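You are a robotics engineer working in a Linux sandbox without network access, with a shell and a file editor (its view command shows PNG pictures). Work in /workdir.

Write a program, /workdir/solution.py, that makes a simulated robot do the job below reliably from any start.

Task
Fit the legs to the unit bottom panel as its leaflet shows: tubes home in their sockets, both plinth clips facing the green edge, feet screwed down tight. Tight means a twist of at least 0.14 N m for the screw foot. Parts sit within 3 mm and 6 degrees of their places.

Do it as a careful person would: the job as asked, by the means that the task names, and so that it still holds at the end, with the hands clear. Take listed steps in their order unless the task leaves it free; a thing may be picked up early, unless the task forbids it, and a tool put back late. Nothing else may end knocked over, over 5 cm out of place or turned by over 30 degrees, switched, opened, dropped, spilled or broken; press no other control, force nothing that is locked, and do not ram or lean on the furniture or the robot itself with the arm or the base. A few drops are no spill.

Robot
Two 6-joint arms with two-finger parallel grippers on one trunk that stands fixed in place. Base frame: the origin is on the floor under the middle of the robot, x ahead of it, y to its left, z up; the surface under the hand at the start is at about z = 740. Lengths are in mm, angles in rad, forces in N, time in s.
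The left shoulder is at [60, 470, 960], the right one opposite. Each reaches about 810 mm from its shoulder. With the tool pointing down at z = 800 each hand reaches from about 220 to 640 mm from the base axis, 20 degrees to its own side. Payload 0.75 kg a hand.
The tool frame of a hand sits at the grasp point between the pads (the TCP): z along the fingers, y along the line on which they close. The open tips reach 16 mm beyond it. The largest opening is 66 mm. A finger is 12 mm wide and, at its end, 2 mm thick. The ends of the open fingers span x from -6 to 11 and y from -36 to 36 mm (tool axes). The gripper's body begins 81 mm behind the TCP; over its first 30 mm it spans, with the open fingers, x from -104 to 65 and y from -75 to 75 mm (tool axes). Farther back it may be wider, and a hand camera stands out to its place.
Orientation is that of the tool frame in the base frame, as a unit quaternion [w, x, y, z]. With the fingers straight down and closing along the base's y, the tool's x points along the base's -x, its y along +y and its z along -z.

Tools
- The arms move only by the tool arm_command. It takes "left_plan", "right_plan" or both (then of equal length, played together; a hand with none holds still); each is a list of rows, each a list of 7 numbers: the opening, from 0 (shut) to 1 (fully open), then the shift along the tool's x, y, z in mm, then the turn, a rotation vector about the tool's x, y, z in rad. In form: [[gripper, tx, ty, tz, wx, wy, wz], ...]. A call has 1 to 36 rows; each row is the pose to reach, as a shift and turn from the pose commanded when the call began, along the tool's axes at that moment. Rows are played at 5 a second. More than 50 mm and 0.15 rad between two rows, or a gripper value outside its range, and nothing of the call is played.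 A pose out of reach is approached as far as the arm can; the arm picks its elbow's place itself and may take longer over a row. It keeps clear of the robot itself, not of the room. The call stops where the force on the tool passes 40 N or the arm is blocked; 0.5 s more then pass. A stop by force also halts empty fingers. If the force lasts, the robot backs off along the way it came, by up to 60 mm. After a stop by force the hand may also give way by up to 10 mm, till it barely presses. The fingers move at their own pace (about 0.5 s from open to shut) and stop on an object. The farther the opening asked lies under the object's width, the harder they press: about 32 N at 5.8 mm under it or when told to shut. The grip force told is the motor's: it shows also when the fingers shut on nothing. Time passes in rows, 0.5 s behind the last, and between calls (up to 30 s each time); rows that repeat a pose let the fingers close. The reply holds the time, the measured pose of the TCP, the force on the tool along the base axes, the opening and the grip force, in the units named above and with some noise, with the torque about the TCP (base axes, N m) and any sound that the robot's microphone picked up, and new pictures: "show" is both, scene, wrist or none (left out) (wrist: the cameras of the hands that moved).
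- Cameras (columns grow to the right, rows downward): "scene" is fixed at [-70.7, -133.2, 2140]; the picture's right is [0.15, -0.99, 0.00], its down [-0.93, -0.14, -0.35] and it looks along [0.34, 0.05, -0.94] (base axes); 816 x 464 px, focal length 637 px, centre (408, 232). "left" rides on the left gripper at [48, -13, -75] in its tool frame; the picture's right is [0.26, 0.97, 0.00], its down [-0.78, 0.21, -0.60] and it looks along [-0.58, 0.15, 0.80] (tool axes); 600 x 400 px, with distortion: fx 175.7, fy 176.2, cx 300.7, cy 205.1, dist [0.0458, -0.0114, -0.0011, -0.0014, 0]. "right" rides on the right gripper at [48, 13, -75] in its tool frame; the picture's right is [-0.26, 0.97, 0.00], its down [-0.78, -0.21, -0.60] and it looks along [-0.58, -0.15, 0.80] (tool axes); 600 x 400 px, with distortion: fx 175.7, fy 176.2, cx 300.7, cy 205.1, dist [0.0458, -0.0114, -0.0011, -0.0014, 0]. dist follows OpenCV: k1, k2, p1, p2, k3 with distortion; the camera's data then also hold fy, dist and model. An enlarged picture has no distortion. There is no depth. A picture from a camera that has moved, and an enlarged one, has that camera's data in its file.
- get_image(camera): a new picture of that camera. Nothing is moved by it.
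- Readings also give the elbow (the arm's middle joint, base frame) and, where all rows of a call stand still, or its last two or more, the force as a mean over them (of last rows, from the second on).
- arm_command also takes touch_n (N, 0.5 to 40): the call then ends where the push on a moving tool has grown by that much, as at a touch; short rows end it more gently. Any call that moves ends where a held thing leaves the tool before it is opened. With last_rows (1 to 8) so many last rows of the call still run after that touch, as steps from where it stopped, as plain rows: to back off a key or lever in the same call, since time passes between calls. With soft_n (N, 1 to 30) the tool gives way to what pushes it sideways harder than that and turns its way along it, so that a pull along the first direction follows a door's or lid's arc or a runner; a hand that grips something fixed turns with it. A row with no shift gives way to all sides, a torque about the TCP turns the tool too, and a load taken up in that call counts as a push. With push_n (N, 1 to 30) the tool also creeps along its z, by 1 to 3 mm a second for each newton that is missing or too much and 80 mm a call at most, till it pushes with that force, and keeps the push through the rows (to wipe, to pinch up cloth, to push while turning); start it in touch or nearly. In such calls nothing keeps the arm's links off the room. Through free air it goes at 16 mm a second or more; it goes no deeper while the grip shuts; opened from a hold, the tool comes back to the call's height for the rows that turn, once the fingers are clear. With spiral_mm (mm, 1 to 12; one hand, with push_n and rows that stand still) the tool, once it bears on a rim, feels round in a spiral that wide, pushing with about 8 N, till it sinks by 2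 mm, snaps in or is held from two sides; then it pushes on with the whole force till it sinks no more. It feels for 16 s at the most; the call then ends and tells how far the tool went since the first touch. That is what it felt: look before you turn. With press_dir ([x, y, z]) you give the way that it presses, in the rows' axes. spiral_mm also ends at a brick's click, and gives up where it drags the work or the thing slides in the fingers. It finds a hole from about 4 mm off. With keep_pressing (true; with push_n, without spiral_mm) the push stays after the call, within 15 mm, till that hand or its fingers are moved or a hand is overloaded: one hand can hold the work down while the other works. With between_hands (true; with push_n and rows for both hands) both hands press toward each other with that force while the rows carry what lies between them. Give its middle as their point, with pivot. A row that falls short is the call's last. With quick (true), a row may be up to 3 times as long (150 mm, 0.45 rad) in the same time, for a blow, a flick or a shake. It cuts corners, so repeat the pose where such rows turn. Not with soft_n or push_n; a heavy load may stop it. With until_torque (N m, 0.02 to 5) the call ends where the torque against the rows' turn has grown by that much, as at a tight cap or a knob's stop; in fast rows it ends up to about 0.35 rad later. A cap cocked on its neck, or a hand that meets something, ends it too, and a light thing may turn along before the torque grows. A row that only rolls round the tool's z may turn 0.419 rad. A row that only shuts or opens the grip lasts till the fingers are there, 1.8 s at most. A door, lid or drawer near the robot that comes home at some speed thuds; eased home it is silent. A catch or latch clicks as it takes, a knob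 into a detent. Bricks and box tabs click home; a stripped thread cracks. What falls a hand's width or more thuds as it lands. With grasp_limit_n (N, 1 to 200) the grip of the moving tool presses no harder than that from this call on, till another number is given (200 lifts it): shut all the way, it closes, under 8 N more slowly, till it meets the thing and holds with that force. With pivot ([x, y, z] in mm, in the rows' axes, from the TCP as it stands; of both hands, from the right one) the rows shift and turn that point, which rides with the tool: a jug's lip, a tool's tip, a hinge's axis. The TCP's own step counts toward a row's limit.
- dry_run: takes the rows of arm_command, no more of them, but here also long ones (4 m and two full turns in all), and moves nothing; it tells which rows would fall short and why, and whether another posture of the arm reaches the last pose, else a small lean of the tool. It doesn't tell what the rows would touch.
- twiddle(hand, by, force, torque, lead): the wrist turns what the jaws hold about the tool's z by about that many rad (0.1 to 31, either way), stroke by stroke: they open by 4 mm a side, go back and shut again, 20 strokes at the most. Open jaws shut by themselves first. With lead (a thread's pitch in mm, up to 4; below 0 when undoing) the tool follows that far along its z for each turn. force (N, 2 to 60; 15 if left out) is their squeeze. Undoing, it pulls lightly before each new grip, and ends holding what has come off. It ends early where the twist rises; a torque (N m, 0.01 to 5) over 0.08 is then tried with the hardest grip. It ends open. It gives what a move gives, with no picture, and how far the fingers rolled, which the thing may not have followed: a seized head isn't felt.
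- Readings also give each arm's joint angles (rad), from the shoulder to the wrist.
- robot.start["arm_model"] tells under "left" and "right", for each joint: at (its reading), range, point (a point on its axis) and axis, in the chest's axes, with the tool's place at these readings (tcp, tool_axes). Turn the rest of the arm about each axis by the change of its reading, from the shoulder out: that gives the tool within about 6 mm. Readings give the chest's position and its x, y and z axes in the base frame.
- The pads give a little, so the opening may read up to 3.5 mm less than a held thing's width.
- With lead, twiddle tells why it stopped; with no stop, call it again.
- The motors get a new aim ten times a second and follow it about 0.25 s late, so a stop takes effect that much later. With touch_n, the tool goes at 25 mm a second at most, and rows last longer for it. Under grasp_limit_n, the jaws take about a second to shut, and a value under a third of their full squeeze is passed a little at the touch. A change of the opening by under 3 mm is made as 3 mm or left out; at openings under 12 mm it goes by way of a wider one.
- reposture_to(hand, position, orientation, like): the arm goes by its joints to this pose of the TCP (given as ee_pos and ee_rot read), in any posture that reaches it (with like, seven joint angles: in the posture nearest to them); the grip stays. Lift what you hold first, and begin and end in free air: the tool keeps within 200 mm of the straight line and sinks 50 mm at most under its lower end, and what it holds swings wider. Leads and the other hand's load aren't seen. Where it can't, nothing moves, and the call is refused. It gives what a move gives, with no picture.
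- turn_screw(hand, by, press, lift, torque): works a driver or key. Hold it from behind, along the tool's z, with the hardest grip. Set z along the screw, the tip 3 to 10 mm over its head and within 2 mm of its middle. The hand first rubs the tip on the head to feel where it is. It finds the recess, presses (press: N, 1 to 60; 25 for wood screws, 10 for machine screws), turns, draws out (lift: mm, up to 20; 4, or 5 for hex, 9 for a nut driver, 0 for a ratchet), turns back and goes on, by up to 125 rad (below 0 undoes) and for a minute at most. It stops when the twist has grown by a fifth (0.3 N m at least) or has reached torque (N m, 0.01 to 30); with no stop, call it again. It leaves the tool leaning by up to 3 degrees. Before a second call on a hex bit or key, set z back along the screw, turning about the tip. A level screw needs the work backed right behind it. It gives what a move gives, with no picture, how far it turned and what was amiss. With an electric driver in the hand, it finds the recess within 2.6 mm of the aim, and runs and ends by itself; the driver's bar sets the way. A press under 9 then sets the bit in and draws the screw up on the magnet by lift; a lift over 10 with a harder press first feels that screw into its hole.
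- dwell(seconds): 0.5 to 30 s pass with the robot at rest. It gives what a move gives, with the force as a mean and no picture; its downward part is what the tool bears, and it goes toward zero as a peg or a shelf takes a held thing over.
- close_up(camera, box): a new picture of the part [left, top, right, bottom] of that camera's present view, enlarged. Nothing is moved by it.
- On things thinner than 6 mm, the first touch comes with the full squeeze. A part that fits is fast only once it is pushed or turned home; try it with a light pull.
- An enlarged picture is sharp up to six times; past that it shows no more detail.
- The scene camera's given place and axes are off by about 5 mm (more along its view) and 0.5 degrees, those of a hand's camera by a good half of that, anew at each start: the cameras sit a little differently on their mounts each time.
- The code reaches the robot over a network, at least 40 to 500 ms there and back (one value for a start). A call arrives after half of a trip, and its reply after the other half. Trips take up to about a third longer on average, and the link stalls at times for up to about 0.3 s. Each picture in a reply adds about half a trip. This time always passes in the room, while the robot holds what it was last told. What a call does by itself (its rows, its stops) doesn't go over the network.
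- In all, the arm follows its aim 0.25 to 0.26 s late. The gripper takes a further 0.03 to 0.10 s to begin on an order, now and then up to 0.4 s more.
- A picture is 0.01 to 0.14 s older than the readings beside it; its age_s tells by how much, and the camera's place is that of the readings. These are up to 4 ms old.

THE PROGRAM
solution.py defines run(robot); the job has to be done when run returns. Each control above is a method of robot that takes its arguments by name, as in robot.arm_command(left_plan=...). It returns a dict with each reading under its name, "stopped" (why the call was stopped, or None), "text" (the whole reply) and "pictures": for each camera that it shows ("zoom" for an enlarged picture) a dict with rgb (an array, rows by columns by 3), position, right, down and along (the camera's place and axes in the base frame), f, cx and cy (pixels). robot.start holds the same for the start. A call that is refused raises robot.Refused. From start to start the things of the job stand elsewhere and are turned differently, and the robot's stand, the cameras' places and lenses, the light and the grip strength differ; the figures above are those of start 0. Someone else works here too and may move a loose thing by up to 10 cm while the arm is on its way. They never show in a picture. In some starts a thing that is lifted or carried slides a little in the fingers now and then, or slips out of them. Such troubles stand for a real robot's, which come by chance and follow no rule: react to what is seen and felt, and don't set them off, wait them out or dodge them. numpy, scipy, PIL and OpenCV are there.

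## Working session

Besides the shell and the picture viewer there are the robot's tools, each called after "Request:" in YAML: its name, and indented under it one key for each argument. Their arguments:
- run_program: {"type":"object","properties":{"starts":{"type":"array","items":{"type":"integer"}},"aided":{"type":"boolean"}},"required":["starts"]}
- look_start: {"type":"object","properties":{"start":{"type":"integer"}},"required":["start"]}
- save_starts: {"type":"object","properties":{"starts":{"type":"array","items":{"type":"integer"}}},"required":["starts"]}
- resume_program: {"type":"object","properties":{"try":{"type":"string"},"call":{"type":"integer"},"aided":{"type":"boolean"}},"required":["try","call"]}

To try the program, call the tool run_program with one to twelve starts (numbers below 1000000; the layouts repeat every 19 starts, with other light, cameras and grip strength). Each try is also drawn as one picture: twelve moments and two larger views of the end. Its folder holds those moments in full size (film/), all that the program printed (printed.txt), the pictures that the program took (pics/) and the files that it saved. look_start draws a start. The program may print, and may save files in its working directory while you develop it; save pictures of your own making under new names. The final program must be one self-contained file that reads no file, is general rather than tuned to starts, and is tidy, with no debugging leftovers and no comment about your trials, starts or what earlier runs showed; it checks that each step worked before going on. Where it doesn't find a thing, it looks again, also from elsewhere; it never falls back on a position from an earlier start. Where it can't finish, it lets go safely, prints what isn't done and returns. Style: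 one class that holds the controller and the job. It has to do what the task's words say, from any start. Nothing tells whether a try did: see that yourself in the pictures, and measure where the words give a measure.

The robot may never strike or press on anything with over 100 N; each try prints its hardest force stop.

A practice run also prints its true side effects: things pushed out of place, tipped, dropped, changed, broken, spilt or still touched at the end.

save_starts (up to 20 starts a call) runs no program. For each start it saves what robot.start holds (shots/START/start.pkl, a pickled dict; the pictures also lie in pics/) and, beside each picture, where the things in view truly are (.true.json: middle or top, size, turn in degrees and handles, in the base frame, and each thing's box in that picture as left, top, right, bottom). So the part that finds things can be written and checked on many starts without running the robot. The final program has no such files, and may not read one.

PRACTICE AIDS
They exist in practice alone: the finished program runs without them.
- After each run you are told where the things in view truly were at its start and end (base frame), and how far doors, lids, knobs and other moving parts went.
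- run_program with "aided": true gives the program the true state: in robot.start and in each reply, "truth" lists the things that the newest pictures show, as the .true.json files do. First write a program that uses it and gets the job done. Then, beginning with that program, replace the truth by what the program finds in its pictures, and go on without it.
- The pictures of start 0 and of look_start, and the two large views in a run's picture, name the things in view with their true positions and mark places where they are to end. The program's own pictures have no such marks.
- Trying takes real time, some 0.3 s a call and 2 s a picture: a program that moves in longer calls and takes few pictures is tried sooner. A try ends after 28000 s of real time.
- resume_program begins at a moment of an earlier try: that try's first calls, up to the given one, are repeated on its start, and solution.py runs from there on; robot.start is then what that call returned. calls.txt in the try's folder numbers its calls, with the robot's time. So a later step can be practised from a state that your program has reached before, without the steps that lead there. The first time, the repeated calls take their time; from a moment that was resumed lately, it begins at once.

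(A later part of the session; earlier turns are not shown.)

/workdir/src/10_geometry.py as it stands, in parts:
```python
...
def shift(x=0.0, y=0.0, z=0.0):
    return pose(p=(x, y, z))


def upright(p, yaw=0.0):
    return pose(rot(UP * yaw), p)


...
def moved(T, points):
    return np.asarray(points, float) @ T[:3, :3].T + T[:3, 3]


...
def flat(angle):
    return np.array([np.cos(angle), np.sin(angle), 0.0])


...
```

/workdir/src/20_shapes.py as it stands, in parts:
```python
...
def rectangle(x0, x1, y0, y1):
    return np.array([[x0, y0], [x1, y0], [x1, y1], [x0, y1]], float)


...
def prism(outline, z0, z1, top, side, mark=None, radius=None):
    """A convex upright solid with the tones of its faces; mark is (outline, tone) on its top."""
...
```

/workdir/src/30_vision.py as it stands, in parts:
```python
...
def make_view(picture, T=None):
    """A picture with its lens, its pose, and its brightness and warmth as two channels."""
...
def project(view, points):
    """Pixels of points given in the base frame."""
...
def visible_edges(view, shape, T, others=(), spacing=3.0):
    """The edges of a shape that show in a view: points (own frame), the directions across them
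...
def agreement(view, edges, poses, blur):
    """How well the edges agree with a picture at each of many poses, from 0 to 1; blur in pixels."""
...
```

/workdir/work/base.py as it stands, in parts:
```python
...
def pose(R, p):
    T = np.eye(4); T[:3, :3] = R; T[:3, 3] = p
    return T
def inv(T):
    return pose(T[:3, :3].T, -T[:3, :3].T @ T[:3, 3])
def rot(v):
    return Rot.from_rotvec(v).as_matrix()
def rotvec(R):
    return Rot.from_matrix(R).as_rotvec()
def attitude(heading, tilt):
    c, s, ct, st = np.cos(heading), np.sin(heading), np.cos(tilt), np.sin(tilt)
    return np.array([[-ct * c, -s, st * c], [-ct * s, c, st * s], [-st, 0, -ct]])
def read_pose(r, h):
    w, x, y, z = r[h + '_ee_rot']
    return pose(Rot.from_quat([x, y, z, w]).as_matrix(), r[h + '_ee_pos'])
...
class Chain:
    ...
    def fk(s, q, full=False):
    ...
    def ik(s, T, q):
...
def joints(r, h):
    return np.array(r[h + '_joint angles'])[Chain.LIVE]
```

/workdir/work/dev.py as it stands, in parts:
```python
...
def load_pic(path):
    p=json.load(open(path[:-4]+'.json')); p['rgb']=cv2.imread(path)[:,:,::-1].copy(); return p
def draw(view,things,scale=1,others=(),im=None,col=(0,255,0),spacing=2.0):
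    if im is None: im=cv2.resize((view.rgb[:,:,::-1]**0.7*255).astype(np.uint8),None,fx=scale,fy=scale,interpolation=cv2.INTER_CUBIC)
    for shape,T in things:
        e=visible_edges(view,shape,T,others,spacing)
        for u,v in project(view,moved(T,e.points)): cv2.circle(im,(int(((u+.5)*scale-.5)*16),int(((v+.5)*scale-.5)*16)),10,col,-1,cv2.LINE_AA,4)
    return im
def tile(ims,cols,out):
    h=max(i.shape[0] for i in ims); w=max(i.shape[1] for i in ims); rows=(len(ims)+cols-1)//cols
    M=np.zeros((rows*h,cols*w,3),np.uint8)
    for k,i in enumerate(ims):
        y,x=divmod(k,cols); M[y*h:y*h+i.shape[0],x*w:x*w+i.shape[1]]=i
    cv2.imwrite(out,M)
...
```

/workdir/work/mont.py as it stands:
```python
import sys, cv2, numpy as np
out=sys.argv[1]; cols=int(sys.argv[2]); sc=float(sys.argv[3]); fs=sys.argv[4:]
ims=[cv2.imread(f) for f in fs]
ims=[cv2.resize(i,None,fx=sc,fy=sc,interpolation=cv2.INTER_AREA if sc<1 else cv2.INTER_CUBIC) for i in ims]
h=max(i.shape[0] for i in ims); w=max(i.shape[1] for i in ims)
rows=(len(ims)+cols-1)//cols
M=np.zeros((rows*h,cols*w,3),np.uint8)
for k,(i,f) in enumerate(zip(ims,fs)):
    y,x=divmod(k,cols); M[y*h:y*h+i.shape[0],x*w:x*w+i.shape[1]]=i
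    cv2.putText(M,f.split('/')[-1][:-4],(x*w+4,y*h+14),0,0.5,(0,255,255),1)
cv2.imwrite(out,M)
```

```bash
cd /workdir; P=runs/005_start2/pics; python3 work/mont.py work/a.png 3 0.8 $P/004_zoom.png $P/006_zoom.png $P/009_zoom.png $P/013_left.png $P/015_left.png $P/018_left.png $P/106_left.png $P/108_zoom.png $P/111_zoom.png
cat > work/a6.py <<'E'
import sys; sys.path.insert(0,'work')
from base import *
np.set_printoptions(precision=1,suppress=True,linewidth=200)
log=pickle.load(open('runs/005_start2/log.pkl','rb')); st=log[0][2]; h='left'
ch=Chain(st,h); cmd=read_pose(st,h); i=0
for n,k,r in log[1:]:
    i+=1
    if n=='arm_command' and h+'_plan' in k:
        row=k[h+'_plan'][-1]; cmd=cmd@pose(rot(row[4:]),row[1:4])
    if n in('arm_command','dwell') and 15<i<86:
        M=read_pose(r,h); qc,_=ch.ik(cmd,joints(r,h)); qm,_=ch.ik(M,qc)
        if i%2==0 or n=='dwell': print(i,n[0],cmd[:3,3].round(),M[:3,3],np.round(1000*(qm-qc)).astype(int),r['left_force'])
E
python3 work/a6.py
```

```text
16 a [470.  60. 900.] [473.4  62.9 891.9] [ -6  20 -12  -9  12  -4] [5.1, -4.8, -1.4]
18 a [470.  60. 896.] [474.2  62.2 892.3] [ -6  14 -16 -10  15  -4] [4.3, -2.6, 0.5]
20 a [470.  60. 892.] [473.4  62.6 890.3] [-6  7 -9 -9 11 -5] [3.6, -3.2, 1.0]
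22 a [470.  60. 888.] [474.   61.8 890.4] [ -5   1 -11 -12  10  -3] [1.9, -1.3, 2.5]
24 a [470.  60. 884.] [474.2  61.4 888.3] [ -5  -1 -14  -9  14  -3] [0.1, -0.8, 2.4]
26 a [470.  60. 880.] [474.4  60.9 884.8] [ -5  -1 -17 -10  16  -2] [1.9, -0.7, 2.5]
28 a [470.  60. 884.] [473.2  62.2 882.3] [ -4   6  -5 -17   2   3] [3.0, -1.9, 0.4]
30 a [470.  60. 888.] [471.6  63.8 880.7] [ -5  12  -2 -12   7  -3] [-0.4, 0.3, -1.4]
32 a [470.  60. 892.] [470.5  65.  879.9] [ -5  19   1 -12  10  -1] [-0.7, 1.9, -1.8]
34 a [470.  60. 896.] [469.5  65.6 879.6] [ -4  24   5 -12   7   0] [-1.1, 0.4, -4.1]
36 a [470.  60. 900.] [469.7  65.  883.4] [ -3  25   4 -15   4   3] [1.1, -1.3, -3.2]
38 a [470.  60. 904.] [469.   65.4 886.3] [ -3  24  10 -15  -1   3] [0.9, -0.5, -3.2]
39 d [470.  60. 904.] [469.3  65.2 887.3] [ -3  24   7 -15   3   3] [0.0, 0.3, -3.3]
40 a [469.  60. 904.] [469.3  65.2 887.6] [ -5  25   3 -13   5   0] [1.3, 0.5, -3.0]
42 a [467.  60. 904.] [468.9  64.2 889.4] [ -5  27  -6 -12  10  -5] [2.6, -3.5, -2.2]
44 a [465.  60. 904.] [467.9  62.8 891.9] [ -5  27 -13 -12  13  -1] [5.4, -5.5, -1.7]
46 a [463.  60. 904.] [466.2  62.8 892.9] [ -5  25 -10 -12   8  -1] [6.3, -4.9, -0.7]
48 a [461.  60. 904.] [464.8  62.4 893. ] [ -6  27 -14 -11  10  -2] [6.6, -5.3, -1.8]
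50 a [461.  60. 904.] [462.4  62.8 892.6] [ -3  22  -6 -14   8   4] [3.0, -2.6, -2.2]
52 a [463.  60. 904.] [462.   63.  892.6] [  1  17   2 -17   7  11] [-0.6, 0.6, -1.7]
54 a [465.  60. 904.] [461.9  62.7 893.8] [  3  11   8 -14   7   8] [-2.3, 2.3, -1.5]
56 a [467.  60. 904.] [463.5  61.1 896.8] [  6   7   7 -18   5  12] [-5.0, 3.8, -1.3]
58 a [469.  60. 904.] [465.9  61.1 898.9] [  6   4   5 -19   8  12] [-5.8, 4.4, -0.5]
60 a [471.  60. 904.] [467.6  61.7 899.9] [  6   0   9 -20   6  13] [-4.2, 4.6, 0.4]
62 d [472.  60. 904.] [469.2  60.5 901.9] [  6  -1   5 -21   6  16] [-5.2, 5.1, 0.3]
64 a [472.  58. 904.] [469.9  60.3 900.9] [  2  -1   8 -14   6   5] [-5.1, 5.4, 0.2]
66 a [472.  56. 904.] [471.   59.  901.4] [-1 -1  6 -9  7 -4] [-6.0, 6.2, 0.1]
68 a [472.  54. 904.] [472.   58.5 901.6] [ -3  -3   9 -12   5  -2] [-5.1, 5.8, 0.8]
70 a [472.  52. 904.] [472.5  56.4 901.8] [ -4  -1   4 -11  10  -1] [-5.3, 5.8, 0.0]
72 a [472.  50. 904.] [472.3  54.7 901.2] [ -4  -1   7 -11   7  -1] [-5.5, 5.7, 0.9]
74 a [472.  52. 904.] [472.3  54.3 901.4] [  0   3  -1 -17   9   7] [-0.2, 0.6, -0.5]
76 a [472.  54. 904.] [472.2  53.9 901.5] [  3   7  -6 -16   7  11] [1.7, -1.2, 0.4]
78 a [472.  56. 904.] [471.6  54.6 899.8] [  5  11  -8 -14   7   7] [2.6, -4.1, -0.5]
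80 a [472.  58. 904.] [472.1  56.3 898.4] [  5  17 -15 -20  13  12] [3.9, -3.7, 0.3]
82 a [472.  60. 904.] [472.2  58.4 896.3] [  5  21 -14 -18  11  10] [3.8, -4.2, -0.1]
84 a [472.  62. 904.] [471.5  60.7 894.3] [  5  23 -12 -16  10  10] [4.9, -6.7, -0.8]
85 d [472.  62. 904.] [471.4  61.3 893.7] [  4  23 -11 -13  11   7] [4.5, -5.4, -0.8]
```

View /workdir/work/a.png

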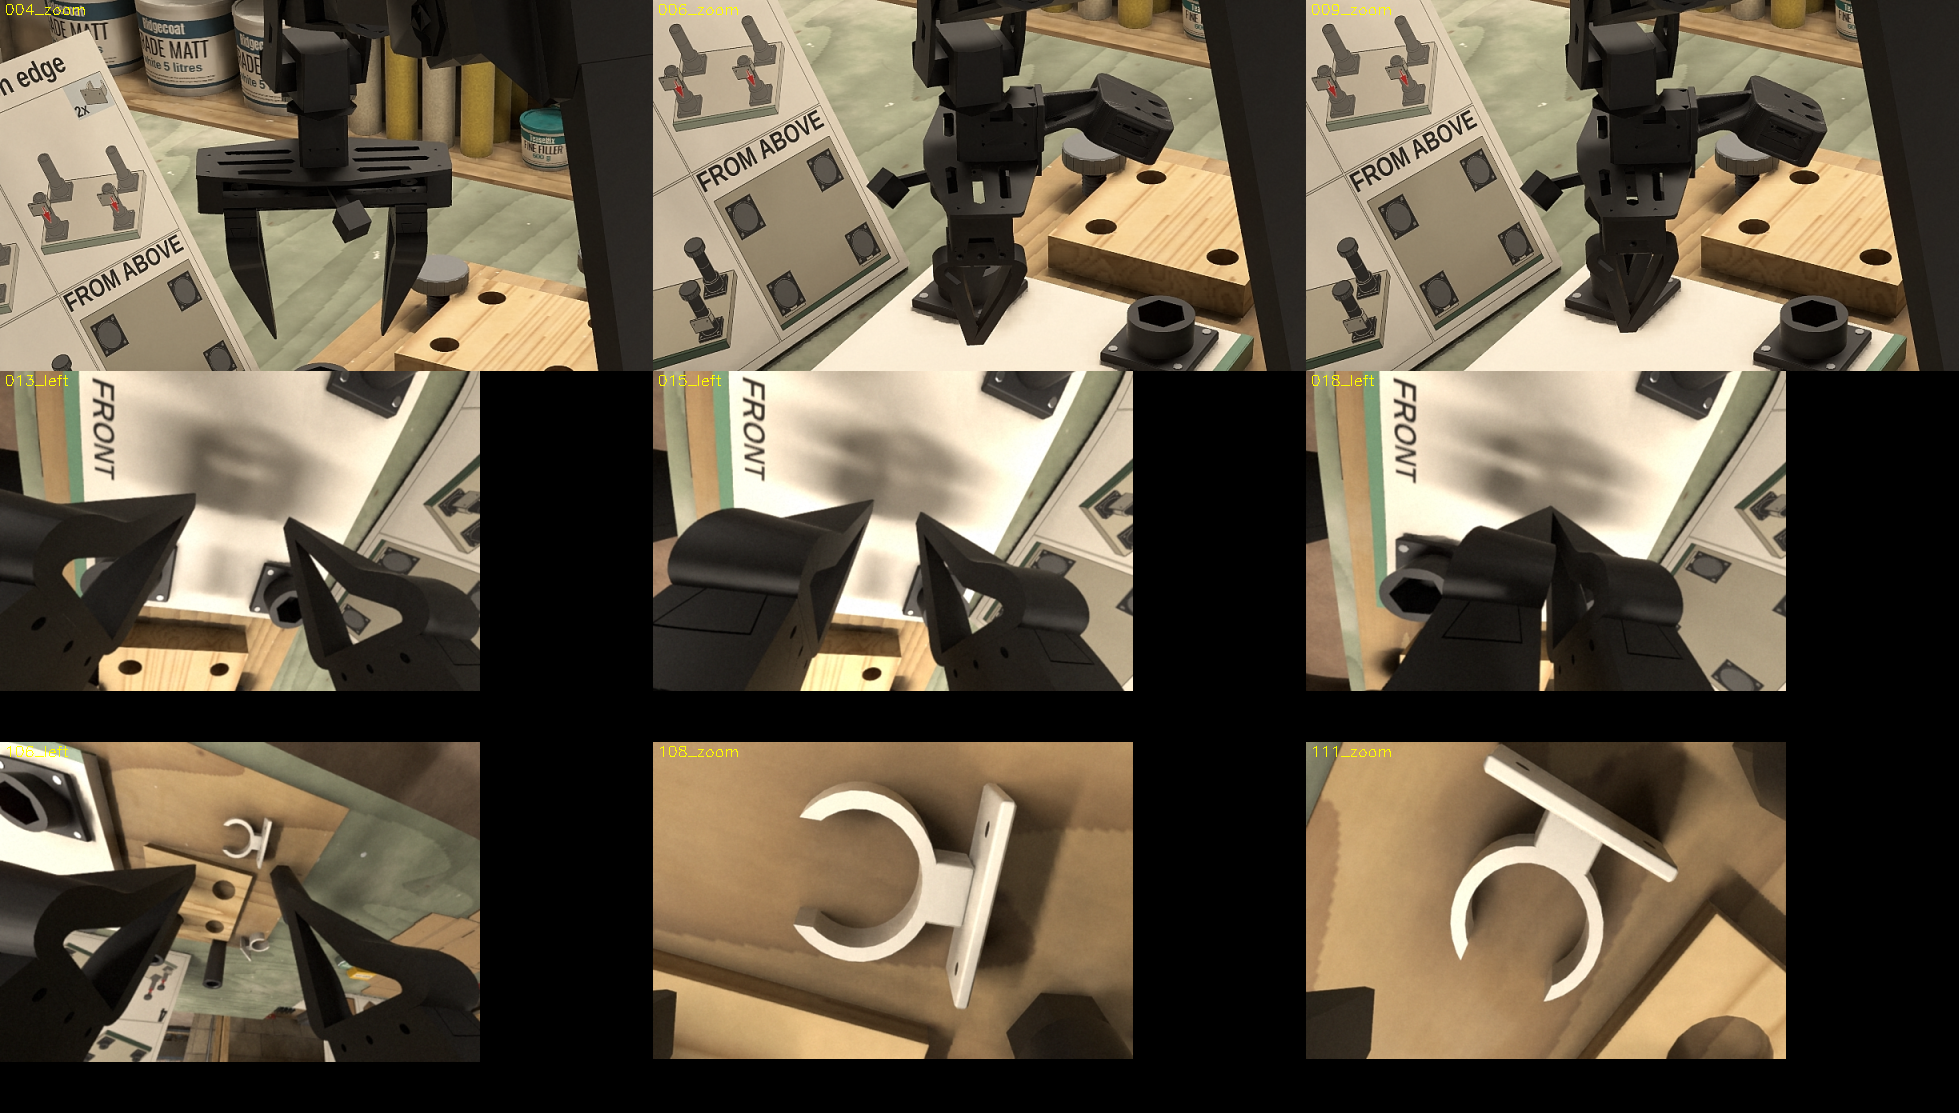

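```bash
cd /workdir; cat > work/a7.py <<'E'
import sys; sys.path.insert(0,'work')
from base import *
np.set_printoptions(precision=2,suppress=True,linewidth=200)
for run,h in [('005_start2','left'),('004_start0','left'),('004_start0','right'),('004_start6','left'),('004_start6','right')]:
    log=pickle.load(open(f'runs/{run}/log.pkl','rb')); st=log[0][2]
    ch=Chain(st,h); cmd=read_pose(st,h); X=[];Y=[]
    for n,k,r in log[1:]:
        if n=='arm_command' and h+'_plan' in k:
            row=k[h+'_plan'][-1]; cmd=cmd@pose(rot(row[4:]),row[1:4])
            M=read_pose(r,h); qc,_=ch.ik(cmd,joints(r,h)); qm,_=ch.ik(M,qc); _,J,_,_=ch.fk(qm,True)
            X.append(qm-qc); Y.append(J.T@np.r_[np.array(r[h+'_force'])/1000,r[h+'_wrist_torque']])
    X=np.array(X);Y=np.array(Y)
    o=[np.polyfit(X[:,i],Y[:,i],1) for i in range(6)]
    print(run,h,'K',np.array([a[0] for a in o]),'zero mrad',np.array([-1000*a[1]/a[0] for a in o]).round(),'res',np.array([np.std(Y[:,i]-np.polyval(o[i],X[:,i])) for i in range(6)]),'tau range',Y.min(0),Y.max(0))
E
python3 work/a7.py
cat > work/a8.py <<'E'
exec(open('work/dev.py').read())
from scipy.optimize import minimize
def mk(x):
    face,th,w,hh,rh,ro,ri,nw,nh,a_in,a_out=x
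    solids = [prism(rectangle(-face, th - face, -w, w), 0, hh, WHITE_TOP, WHITE), prism(rectangle(th - face, -19, -nw, nw), 0, nh, WHITE_TOP, WHITE)]
    ai=np.linspace(a_in,360-a_in,14)*DEG; ao=ai.copy(); ao[0]=a_out*DEG; ao[-1]=-a_out*DEG
    for k in range(13):
        piece = [flat(ai[k]) * ri, flat(ao[k]) * ro, flat(ao[k+1]) * ro, flat(ai[k+1]) * ri]
        solids.append(prism(np.array(piece)[:, :2], 0, rh, WHITE_TOP, WHITE))
    return solids
x=np.array([33.5,3.5,25,32,22,21.5,17.5,8,22,50,38.])
D=[]
for f,p,yaw,n in [('003_start2/pics/003',[324,451,749],-171+90,0),('003_start2/pics/002',[519,537,749],42+90,0),('005_start2/pics/108',[324,451,749],-171+90,1),('005_start2/pics/111',[324,451,749],-171+90,1)]:
    v=make_view(load_pic(f'runs/{f}_zoom.png')); T0=upright(p,yaw*DEG)@shift(8)
    if not n: T0=shift(-4.6,4.2,1.3)@shift(9.2,-8.4,-2.6)@T0
    e=visible_edges(v,mk(x),T0); g=np.arange(-12,12.1,1.5)
    Ms=[T0@shift(a,b) for a in g for b in g]; T0=Ms[agreement(v,e,Ms,4).argmax()]
    D.append([v,fit([v],mk(x),T0,[5,5,5,.03,.03,.1],reach=(20,12,6,3)).T])
def cost(x,upd=False):
    c=0; S=mk(x)
    for d in D:
        r=fit([d[0]],S,d[1],[5,5,5,.03,.03,.1],reach=(4,),spacing=1.5)
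        if upd: d[1]=r.T
        e=visible_edges(d[0],S,r.T,spacing=1.5); c-=agreement(d[0],e,[r.T],1.2)[0]
    return c
for it in range(3):
    for i in range(len(x)):
        st=(0.6 if i<9 else 2)/(1+it); best=cost(x,True)
        for sg in (1,-1):
            while True:
                y=x.copy(); y[i]+=sg*st; c=cost(y)
                if c<best-1e-4: x,best=y,c; cost(x,True)
                else: break
    print(x,best)
tile([draw(v,[(mk(x),T)],spacing=1) for v,T in D],2,'work/a.png')
E
python3 work/a8.py
```

```text
005_start2 left K [ 49.76  41.2  156.47  -0.62 -37.49   4.18] zero mrad [ -0.   4.  -3. -47.   7.   4.] res [0.28 0.81 0.91 0.09 0.88 0.03] tau range [-0.79 -1.73 -2.77 -0.18 -2.11 -0.09] [0.8  2.4  2.87 0.16 2.25 0.08]
004_start0 left K [ 30.58   8.26  96.19   1.64 -19.72   7.07] zero mrad [  2.  -9.   0. -23.   7.  -1.] res [0.24 0.65 1.28 0.13 0.96 0.05] tau range [-0.59 -0.68 -2.14 -0.14 -1.38 -0.12] [0.26 1.36 2.65 0.28 1.75 0.11]
004_start0 right K [ 45.38  19.58 207.46   0.11 142.58   1.32] zero mrad [  -0.   -2.    0. -420.   -0.  -16.] res [0.44 0.56 0.99 0.05 0.85 0.04] tau range [-1.39 -0.98 -2.38 -0.07 -1.36 -0.07] [0.55 1.32 2.39 0.15 1.43 0.07]
004_start6 left K [ 13.5    7.65 174.82   9.26  -8.34   3.1 ] zero mrad [ 4.  8.  0. -2. 23. -6.] res [0.36 0.54 0.95 0.14 0.97 0.04] tau range [-0.78 -0.99 -2.1  -0.27 -1.28 -0.1 ] [0.4  0.76 2.3  0.26 1.74 0.09]
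004_start6 right K [ 64.82 -32.45  72.26  10.19  74.51   1.27] zero mrad [ -3.  16. -12.   3.  -2. -14.] res [0.48 0.56 1.8  0.09 1.29 0.05] tau range [-1.2  -0.92 -2.62 -0.15 -1.85 -0.1 ] [1.11 1.37 3.1  0.22 2.33 0.07]
[34.7  3.5 25.6 33.8 20.2 21.5 17.5  7.4 20.2 48.  40. ] -2.157739594788999
[34.4  3.5 25.3 32.6 19.3 21.5 17.5  7.7 19.3 49.  40. ] -2.2919925786330273
[34.4   3.3  25.5  32.2  19.1  21.5  17.5   7.7  19.1  48.33 39.33] -2.323115610495536
```

View /workdir/work/a.png

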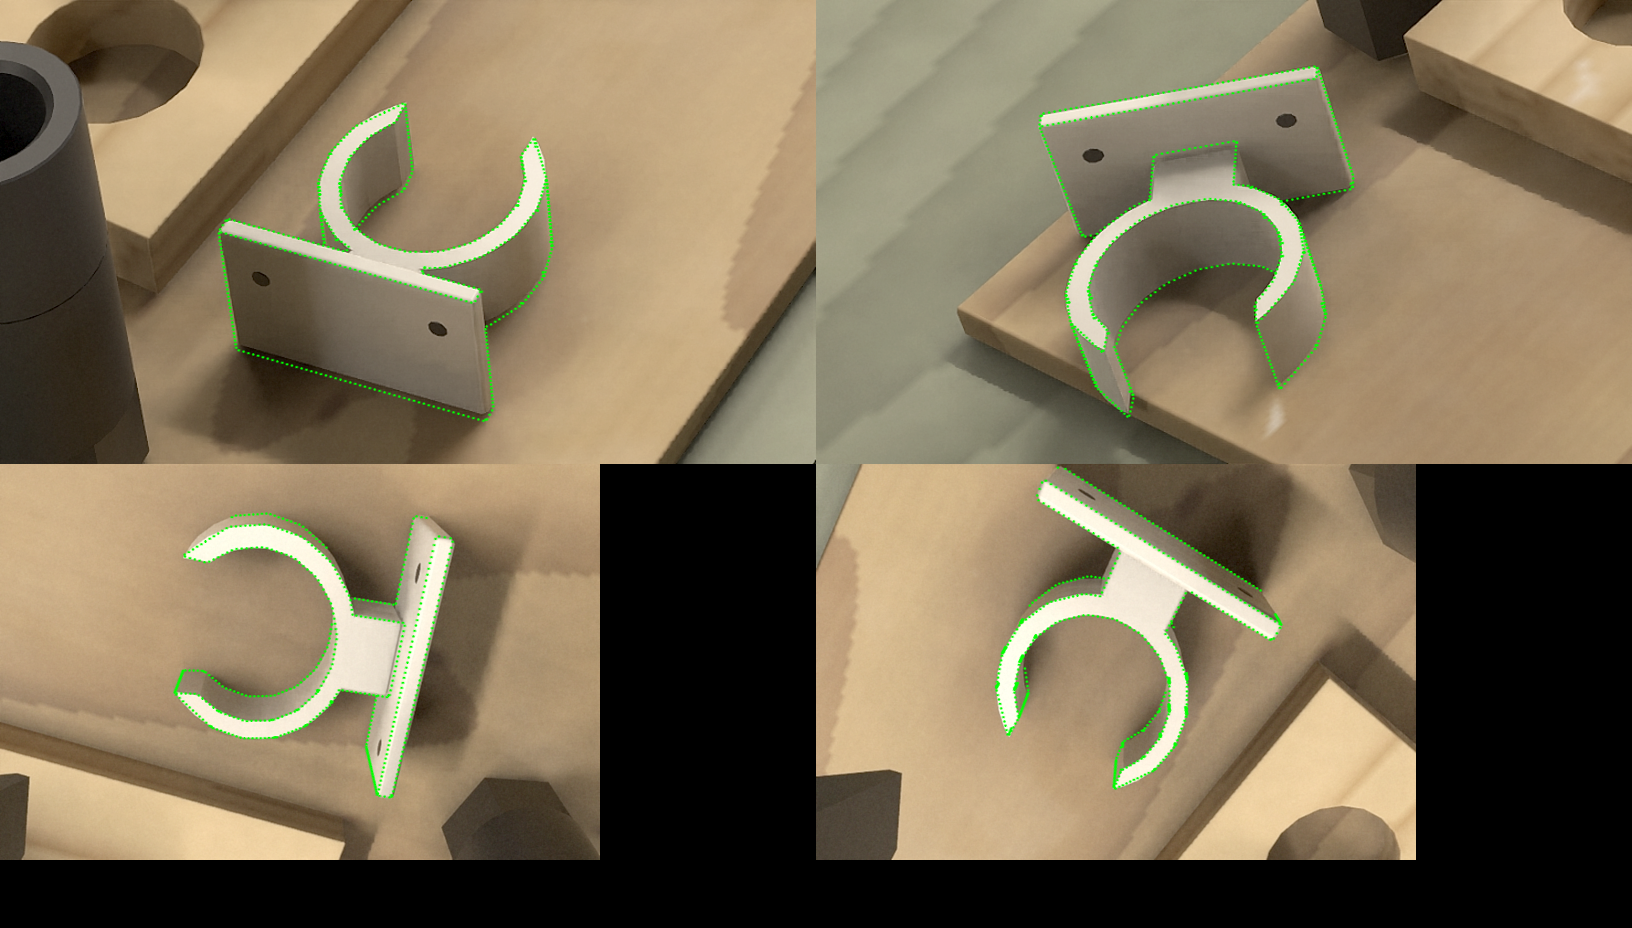

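```bash
cd /workdir; cat > work/a7.py <<'E'
import sys; sys.path.insert(0,'work')
from base import *
np.set_printoptions(precision=2,suppress=True,linewidth=200)
D=[]
for run,h in [('005_start2','left'),('004_start0','left'),('004_start0','right'),('004_start6','left'),('004_start6','right')]:
    log=pickle.load(open(f'runs/{run}/log.pkl','rb')); st=log[0][2]
    ch=Chain(st,h); cmd=read_pose(st,h); X=[];Y=[]
    for n,k,r in log[1:]:
        if n=='arm_command' and h+'_plan' in k:
            row=k[h+'_plan'][-1]; cmd=cmd@pose(rot(row[4:]),row[1:4])
            M=read_pose(r,h); qc,_=ch.ik(cmd,joints(r,h)); qm,_=ch.ik(M,qc); _,J,_,_=ch.fk(qm,True); J[:3]/=1000
            D.append((qm-qc,J,np.array(r[h+'_force']),np.array(r[h+'_wrist_torque']),np.array(r[h+'_ee_pos'])))
for name,f in [('pinv',lambda J:np.linalg.pinv(J[:3].T)),('full',lambda J:np.linalg.inv(J.T)[:3]),('first3',lambda J:np.c_[np.linalg.inv(J[:3,:3].T),np.zeros((3,3))])]+[(f'damp{l}',lambda J,l=l:np.linalg.solve(J@J.T+l*np.eye(6),J)[:3]) for l in (1e-4,1e-3,1e-2)]:
    A=np.vstack([np.c_[f(J)*dq,f(J)] for dq,J,F,M,_ in D]); b=np.concatenate([F for _,_,F,_,_ in D])
    x=np.linalg.lstsq(A,b,rcond=1e-9)[0]; print(name,x,np.std(A@x-b),np.std(b))
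E
python3 work/a7.py
cat > work/a9.py <<'E'
exec(open('work/dev.py').read())
log=pickle.load(open('runs/005_start2/log.pkl','rb')); ims=[]
for n,k,r in log[1:]:
    if 'left' in r.get('pictures',{}) and len(ims)<5:
        v=make_view(r['pictures']['left']); M=read_pose(r,'left'); o=r['left_opening']/2; print(o)
        im=cv2.resize((v.rgb[:,:,::-1]**0.6*255).astype(np.uint8),None,fx=1.4,fy=1.4)
        for s in (-1,1):
            pts=np.array([[x,s*(o+y),z] for x,y,z in [(-6,0,16),(7,0,16),(-6,2,16),(7,2,16),(-24,0,-45),(24,0,-45),(-24,20,-35),(24,20,-35),(-24,0,-62),(24,0,-62),(-24,24,-62),(24,24,-62)]],float)
            uv=project(v,moved(M,pts))*1.4
            cv2.polylines(im,[cv2.convexHull(np.clip(uv,-3000,3000).astype(np.int32))],True,(0,255,0),1)
            for u in uv: cv2.circle(im,tuple(np.clip(u,-3000,3000).astype(int)),3,(0,0,255),-1)
        ims.append(im)
tile([ims[0],ims[1],ims[2],ims[4]],2,'work/a.png')
E
python3 work/a9.py
```

```text
pinv [    33.5      80.43    228.76     40.08    276.82 -59831.03      0.        0.49     -1.24     -0.03      1.51   -134.7 ] 1.765269780362819 3.470176872329785
full [ 20.94  85.51  53.35   4.15 -65.87   1.32  -0.93  -0.8   -0.06   0.97  -0.07   1.05] 2.22806523647408 3.470176872329785
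first3 [24.1  76.65 68.38 -0.    0.    0.    0.04 -0.13  0.54  0.    0.    0.  ] 2.4265541285275605 3.470176872329785
damp0.0001 [ 21.11  85.7   53.88   4.23 -65.13   1.26  -0.94  -0.8   -0.05   0.98  -0.06   1.07] 2.22503274365134 3.470176872329785
damp0.001 [ 22.57  87.42  58.46   4.57 -59.31   0.85  -1.03  -0.75   0.01   1.04  -0.03   1.15] 2.201125590872683 3.470176872329785
damp0.01 [ 32.79 102.7   94.61   1.04 -31.59  -0.43  -1.1   -0.46   0.47   0.97   0.26   1.21] 2.1295547903669783 3.470176872329785
33.0
25.0
16.5
8.0
0.0
```

View /workdir/work/a.png

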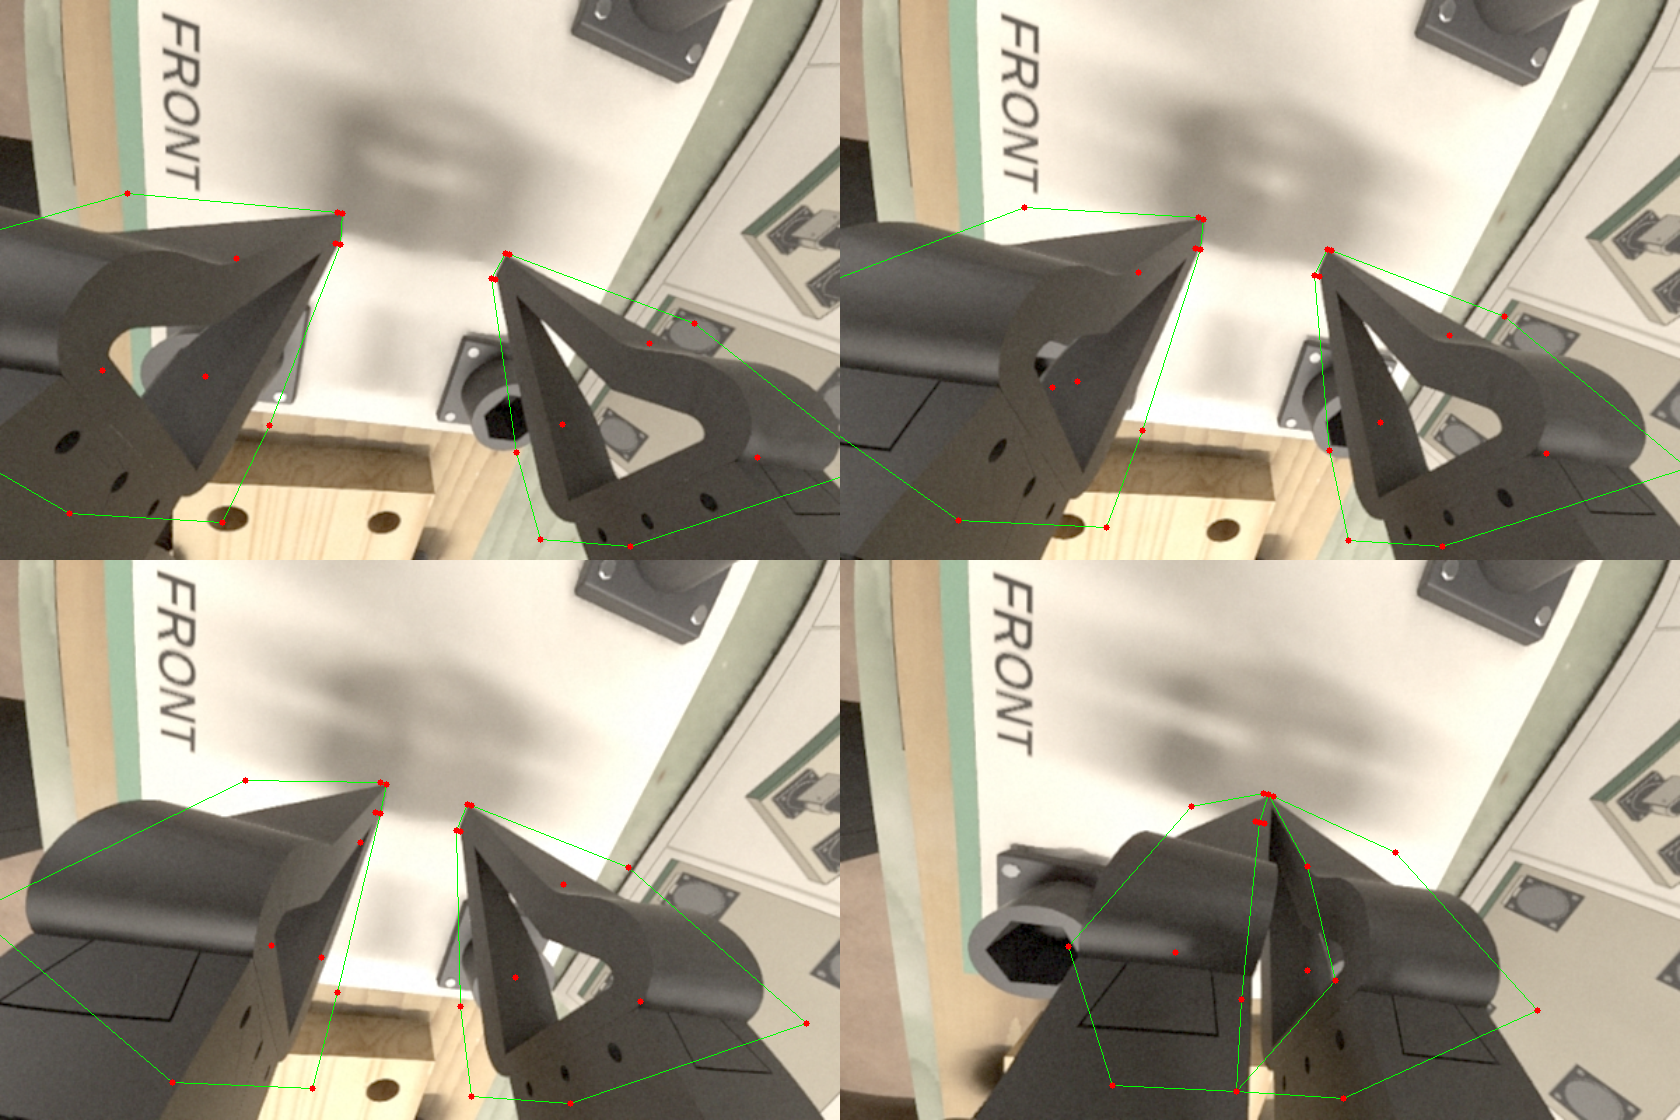

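```bash
cd /workdir; cat > work/a7.py <<'E'
import sys; sys.path.insert(0,'work')
from base import *
from scipy.optimize import least_squares
np.set_printoptions(precision=2,suppress=True,linewidth=200)
for run,h in [('005_start2','left'),('004_start0','left'),('004_start0','right'),('004_start6','left'),('004_start6','right')]:
    log=pickle.load(open(f'runs/{run}/log.pkl','rb')); st=log[0][2]
    ch=Chain(st,h); M0=read_pose(st,h); rel=np.eye(4); D=[]
    for n,k,r in log[1:]:
        if n=='arm_command' and h+'_plan' in k:
            row=k[h+'_plan'][-1]; rel=rel@pose(rot(row[4:]),row[1:4])
            M=read_pose(r,h); qm,_=ch.ik(M,joints(r,h)); _,J,_,_=ch.fk(qm,True)
            D.append((rel,M,J,np.array(r[h+'_force']),np.array(r[h+'_wrist_torque']),qm))
    def lag(x):
        C0=pose(rot(x[3:6])@attitude(0,0),M0[:3,3]+x[:3]); o=[]
        for rel,M,J,F,Q,qm in D:
            C=C0@rel; o.append(np.linalg.solve(J,np.r_[M[:3,3]-C[:3,3],rotvec(M[:3,:3]@C[:3,:3].T)]))
        return np.array(o)
    def res(x):
        o=[]
        for dq,(rel,M,J,F,Q,qm) in zip(lag(x),D):
            J=J.copy(); J[:3]/=1000
            o.append(np.linalg.pinv(J[:3].T)@(x[6:12]*dq)-F)
        return np.r_[np.concatenate(o),x[3:6]/0.001,x[11]]
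    def res2(x):
        o=[]
        for dq,(rel,M,J,F,Q,qm) in zip(lag(x),D):
            J=J.copy(); J[:3]/=1000
            o.append((np.linalg.inv(J.T)@(x[6:12]*dq)-np.r_[F,Q])*[1,1,1,20,20,20])
        return np.r_[np.concatenate(o),x[3:6]/0.001]
    for f in (res,res2):
        s=least_squares(f,np.r_[np.zeros(6),80,80,80,10,10,10],x_scale='jac'); print(run,h,f.__name__,s.x[:3],s.x[3:6]*1000,s.x[6:],np.std(s.fun))
    L=lag(s.x)*1000; print('   lag range',np.percentile(L,5,axis=0).round(),np.percentile(L,95,axis=0).round())
E
python3 work/a7.py
```

```text
005_start2 left res [-1.94 -0.09  4.94] [1.37 0.52 0.05] [ 75.28  58.63 247.08 187.6  296.8    0.  ] 1.5054728608497674
005_start2 left res2 [ 3.22  0.77 11.51] [ 0.43  0.02 -0.09] [-3.42 12.62 13.04 -1.07 -4.04  2.63] 2.2521004647728513
   lag range [ -1.  13.   2.  -5. -16.  -8.] [10. 44. 26.  6. -2.  9.]
004_start0 left res [-0.53 -0.77  3.83] [-0.31  0.37 -0.21] [ 32.93  64.76 202.03 203.11 109.97  -0.  ] 1.6313274049313533
004_start0 left res2 [ 3.02 -3.52 10.8 ] [-0.15  0.07 -0.34] [ 15.46   7.86  11.13  -7.42 -16.91   3.34] 2.1469521437422063
   lag range [ -6.  -3.  17.  -9. -26. -13.] [ 6. 23. 52.  6. -7. 15.]
004_start0 right res [-1.12  0.35  8.74] [-0.38 -0.   -0.01] [  39.41   17.47  293.87 -214.18  -49.23    0.  ] 1.3646498536109262
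004_start0 right res2 [ 0.31 -1.33  8.1 ] [ 0.06 -0.06 -0.06] [-1.31 -8.   22.49 -3.15 16.86  5.57] 2.225957868982217
   lag range [-1. 12. -8. -5. -1. -8.] [16. 38.  9.  6.  7. 12.]
004_start6 left res [-1.45  0.58  6.68] [-0.17  0.3  -0.18] [ 99.38  15.71 260.26 222.4   56.08  -0.  ] 1.6997384691771984
004_start6 left res2 [1.37 2.48 5.29] [-0.2  -0.07  0.03] [-0.01 -0.88 10.37 -1.49  8.94  3.29] 2.3412338223471845
   lag range [ 1.  4. -6. -9.  0. -8.] [15. 30. 12.  5. 10. 17.]
004_start6 right res [ 0.76 -1.34  6.01] [0.18 0.35 0.16] [ 31.85 118.95 274.09  28.01 361.26   0.  ] 1.919258075342191
004_start6 right res2 [-10736.02 -55944.02 -77705.61] [-0.  0. -0.] [-0.  0. -0.  0.  0.  0.] 3.0339897734288614
   lag range [  45820.  -13293. -879879.  -70477.  260171.  -63321.] [ 232284.  341801. -251062.   54725.  538575.  243311.]
```

```bash
cd /workdir; python3 - <<'E'
s=open('work/a7.py').read()
s=s[:s.index('    def res(x):')]+'''
    for name,g in [('full',lambda J:np.linalg.inv(J.T)[:3]),('first3',lambda J:np.c_[np.linalg.inv(J[:3,:3].T),np.zeros((3,3))])]:
        def res(x):
            o=[]
            for dq,(rel,M,J,F,Q,qm) in zip(lag(x),D):
                J=J.copy(); J[:3]/=1000
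                o.append(g(J)@(x[6:12]*dq+np.r_[0,x[12:14],0,0,0])-F)
            return np.r_[np.concatenate(o),x[3:6]/0.001,x[9:12]/100,x[:3]/10]
        s=least_squares(res,np.r_[np.zeros(6),80,80,80,10,10,10,0,0],x_scale='jac'); print(run,h,name,s.x[:3],s.x[3:6]*1000,s.x[6:],np.std(s.fun).round(2))
    L=lag(s.x)*1000; print('   lag range',np.percentile(L,5,axis=0).round(),np.percentile(L,95,axis=0).round())
'''
exec(s)
E
```

```text
005_start2 left full [-1.23 -2.15 12.64] [ 0.91 -0.44  0.21] [ 10.18  75.7   89.1  -14.11 -43.94   5.72  -1.73  -0.34] 1.36
005_start2 left first3 [-0.95 -2.09 10.91] [-0.41 -0.34  0.3 ] [ 16.45  73.17 111.    -0.     0.    -0.    -1.95  -0.86] 1.68
   lag range [-11.  16.  -4.   0. -14. -27.] [-0. 46. 20. 17.  2. -4.]
004_start0 left full [-2.66 -1.81  9.38] [-0.07  0.21 -0.04] [ 31.1  107.45  51.85 -41.22 -15.95 -16.59  -2.41  -0.12] 1.0
004_start0 left first3 [ 0.23 -1.29  4.98] [-0.21  0.01 -0.03] [14.28 67.56 86.25 -0.   -0.    0.   -0.84 -0.13] 1.56
   lag range [ -8.   4. -10.  -2.   1. -15.] [10. 28. 17.  7. 15. 10.]
004_start0 right full [-1.97  2.18 13.56] [-0.33  0.07  0.03] [ -2.1   81.75 126.59  15.86  71.67  -1.64  -3.09  -2.71] 0.65
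004_start0 right first3 [ 0.67  1.37 10.84] [-0.15 -0.06  0.11] [ 35.42  41.54 180.67  -0.    -0.     0.    -0.61  -2.38] 1.09
   lag range [ -4.   9.   5.  -5. -12.  -6.] [ 6. 33. 23.  4. -4.  6.]
004_start6 left full [-1.43 -0.81 10.51] [ 0.25  0.01 -0.04] [-20.68  84.43  79.27 -25.33 -37.13  12.55  -1.49  -0.69] 1.15
004_start6 left first3 [1.14 0.71 7.43] [-0.01 -0.08  0.05] [  4.72  42.14 147.52   0.     0.    -0.    -0.62  -1.82] 1.4
   lag range [ -2.   4.   3.  -5.  -9. -11.] [10. 29. 21.  4.  2. 11.]
004_start6 right full [3.21 1.64 7.48] [ 0.08 -0.09  0.39] [ 112.29  110.99   57.89 -100.38 -187.04   -1.21   -0.95   -0.67] 1.61
004_start6 right first3 [4.22 1.8  7.14] [ 0.62 -0.18  0.15] [59.04 90.82 53.63  0.   -0.    0.   -0.39 -0.67] 2.74
   lag range [ -1.  -3.   3.  -6. -11.  -6.] [ 9. 24. 39.  2.  5. 10.]
```

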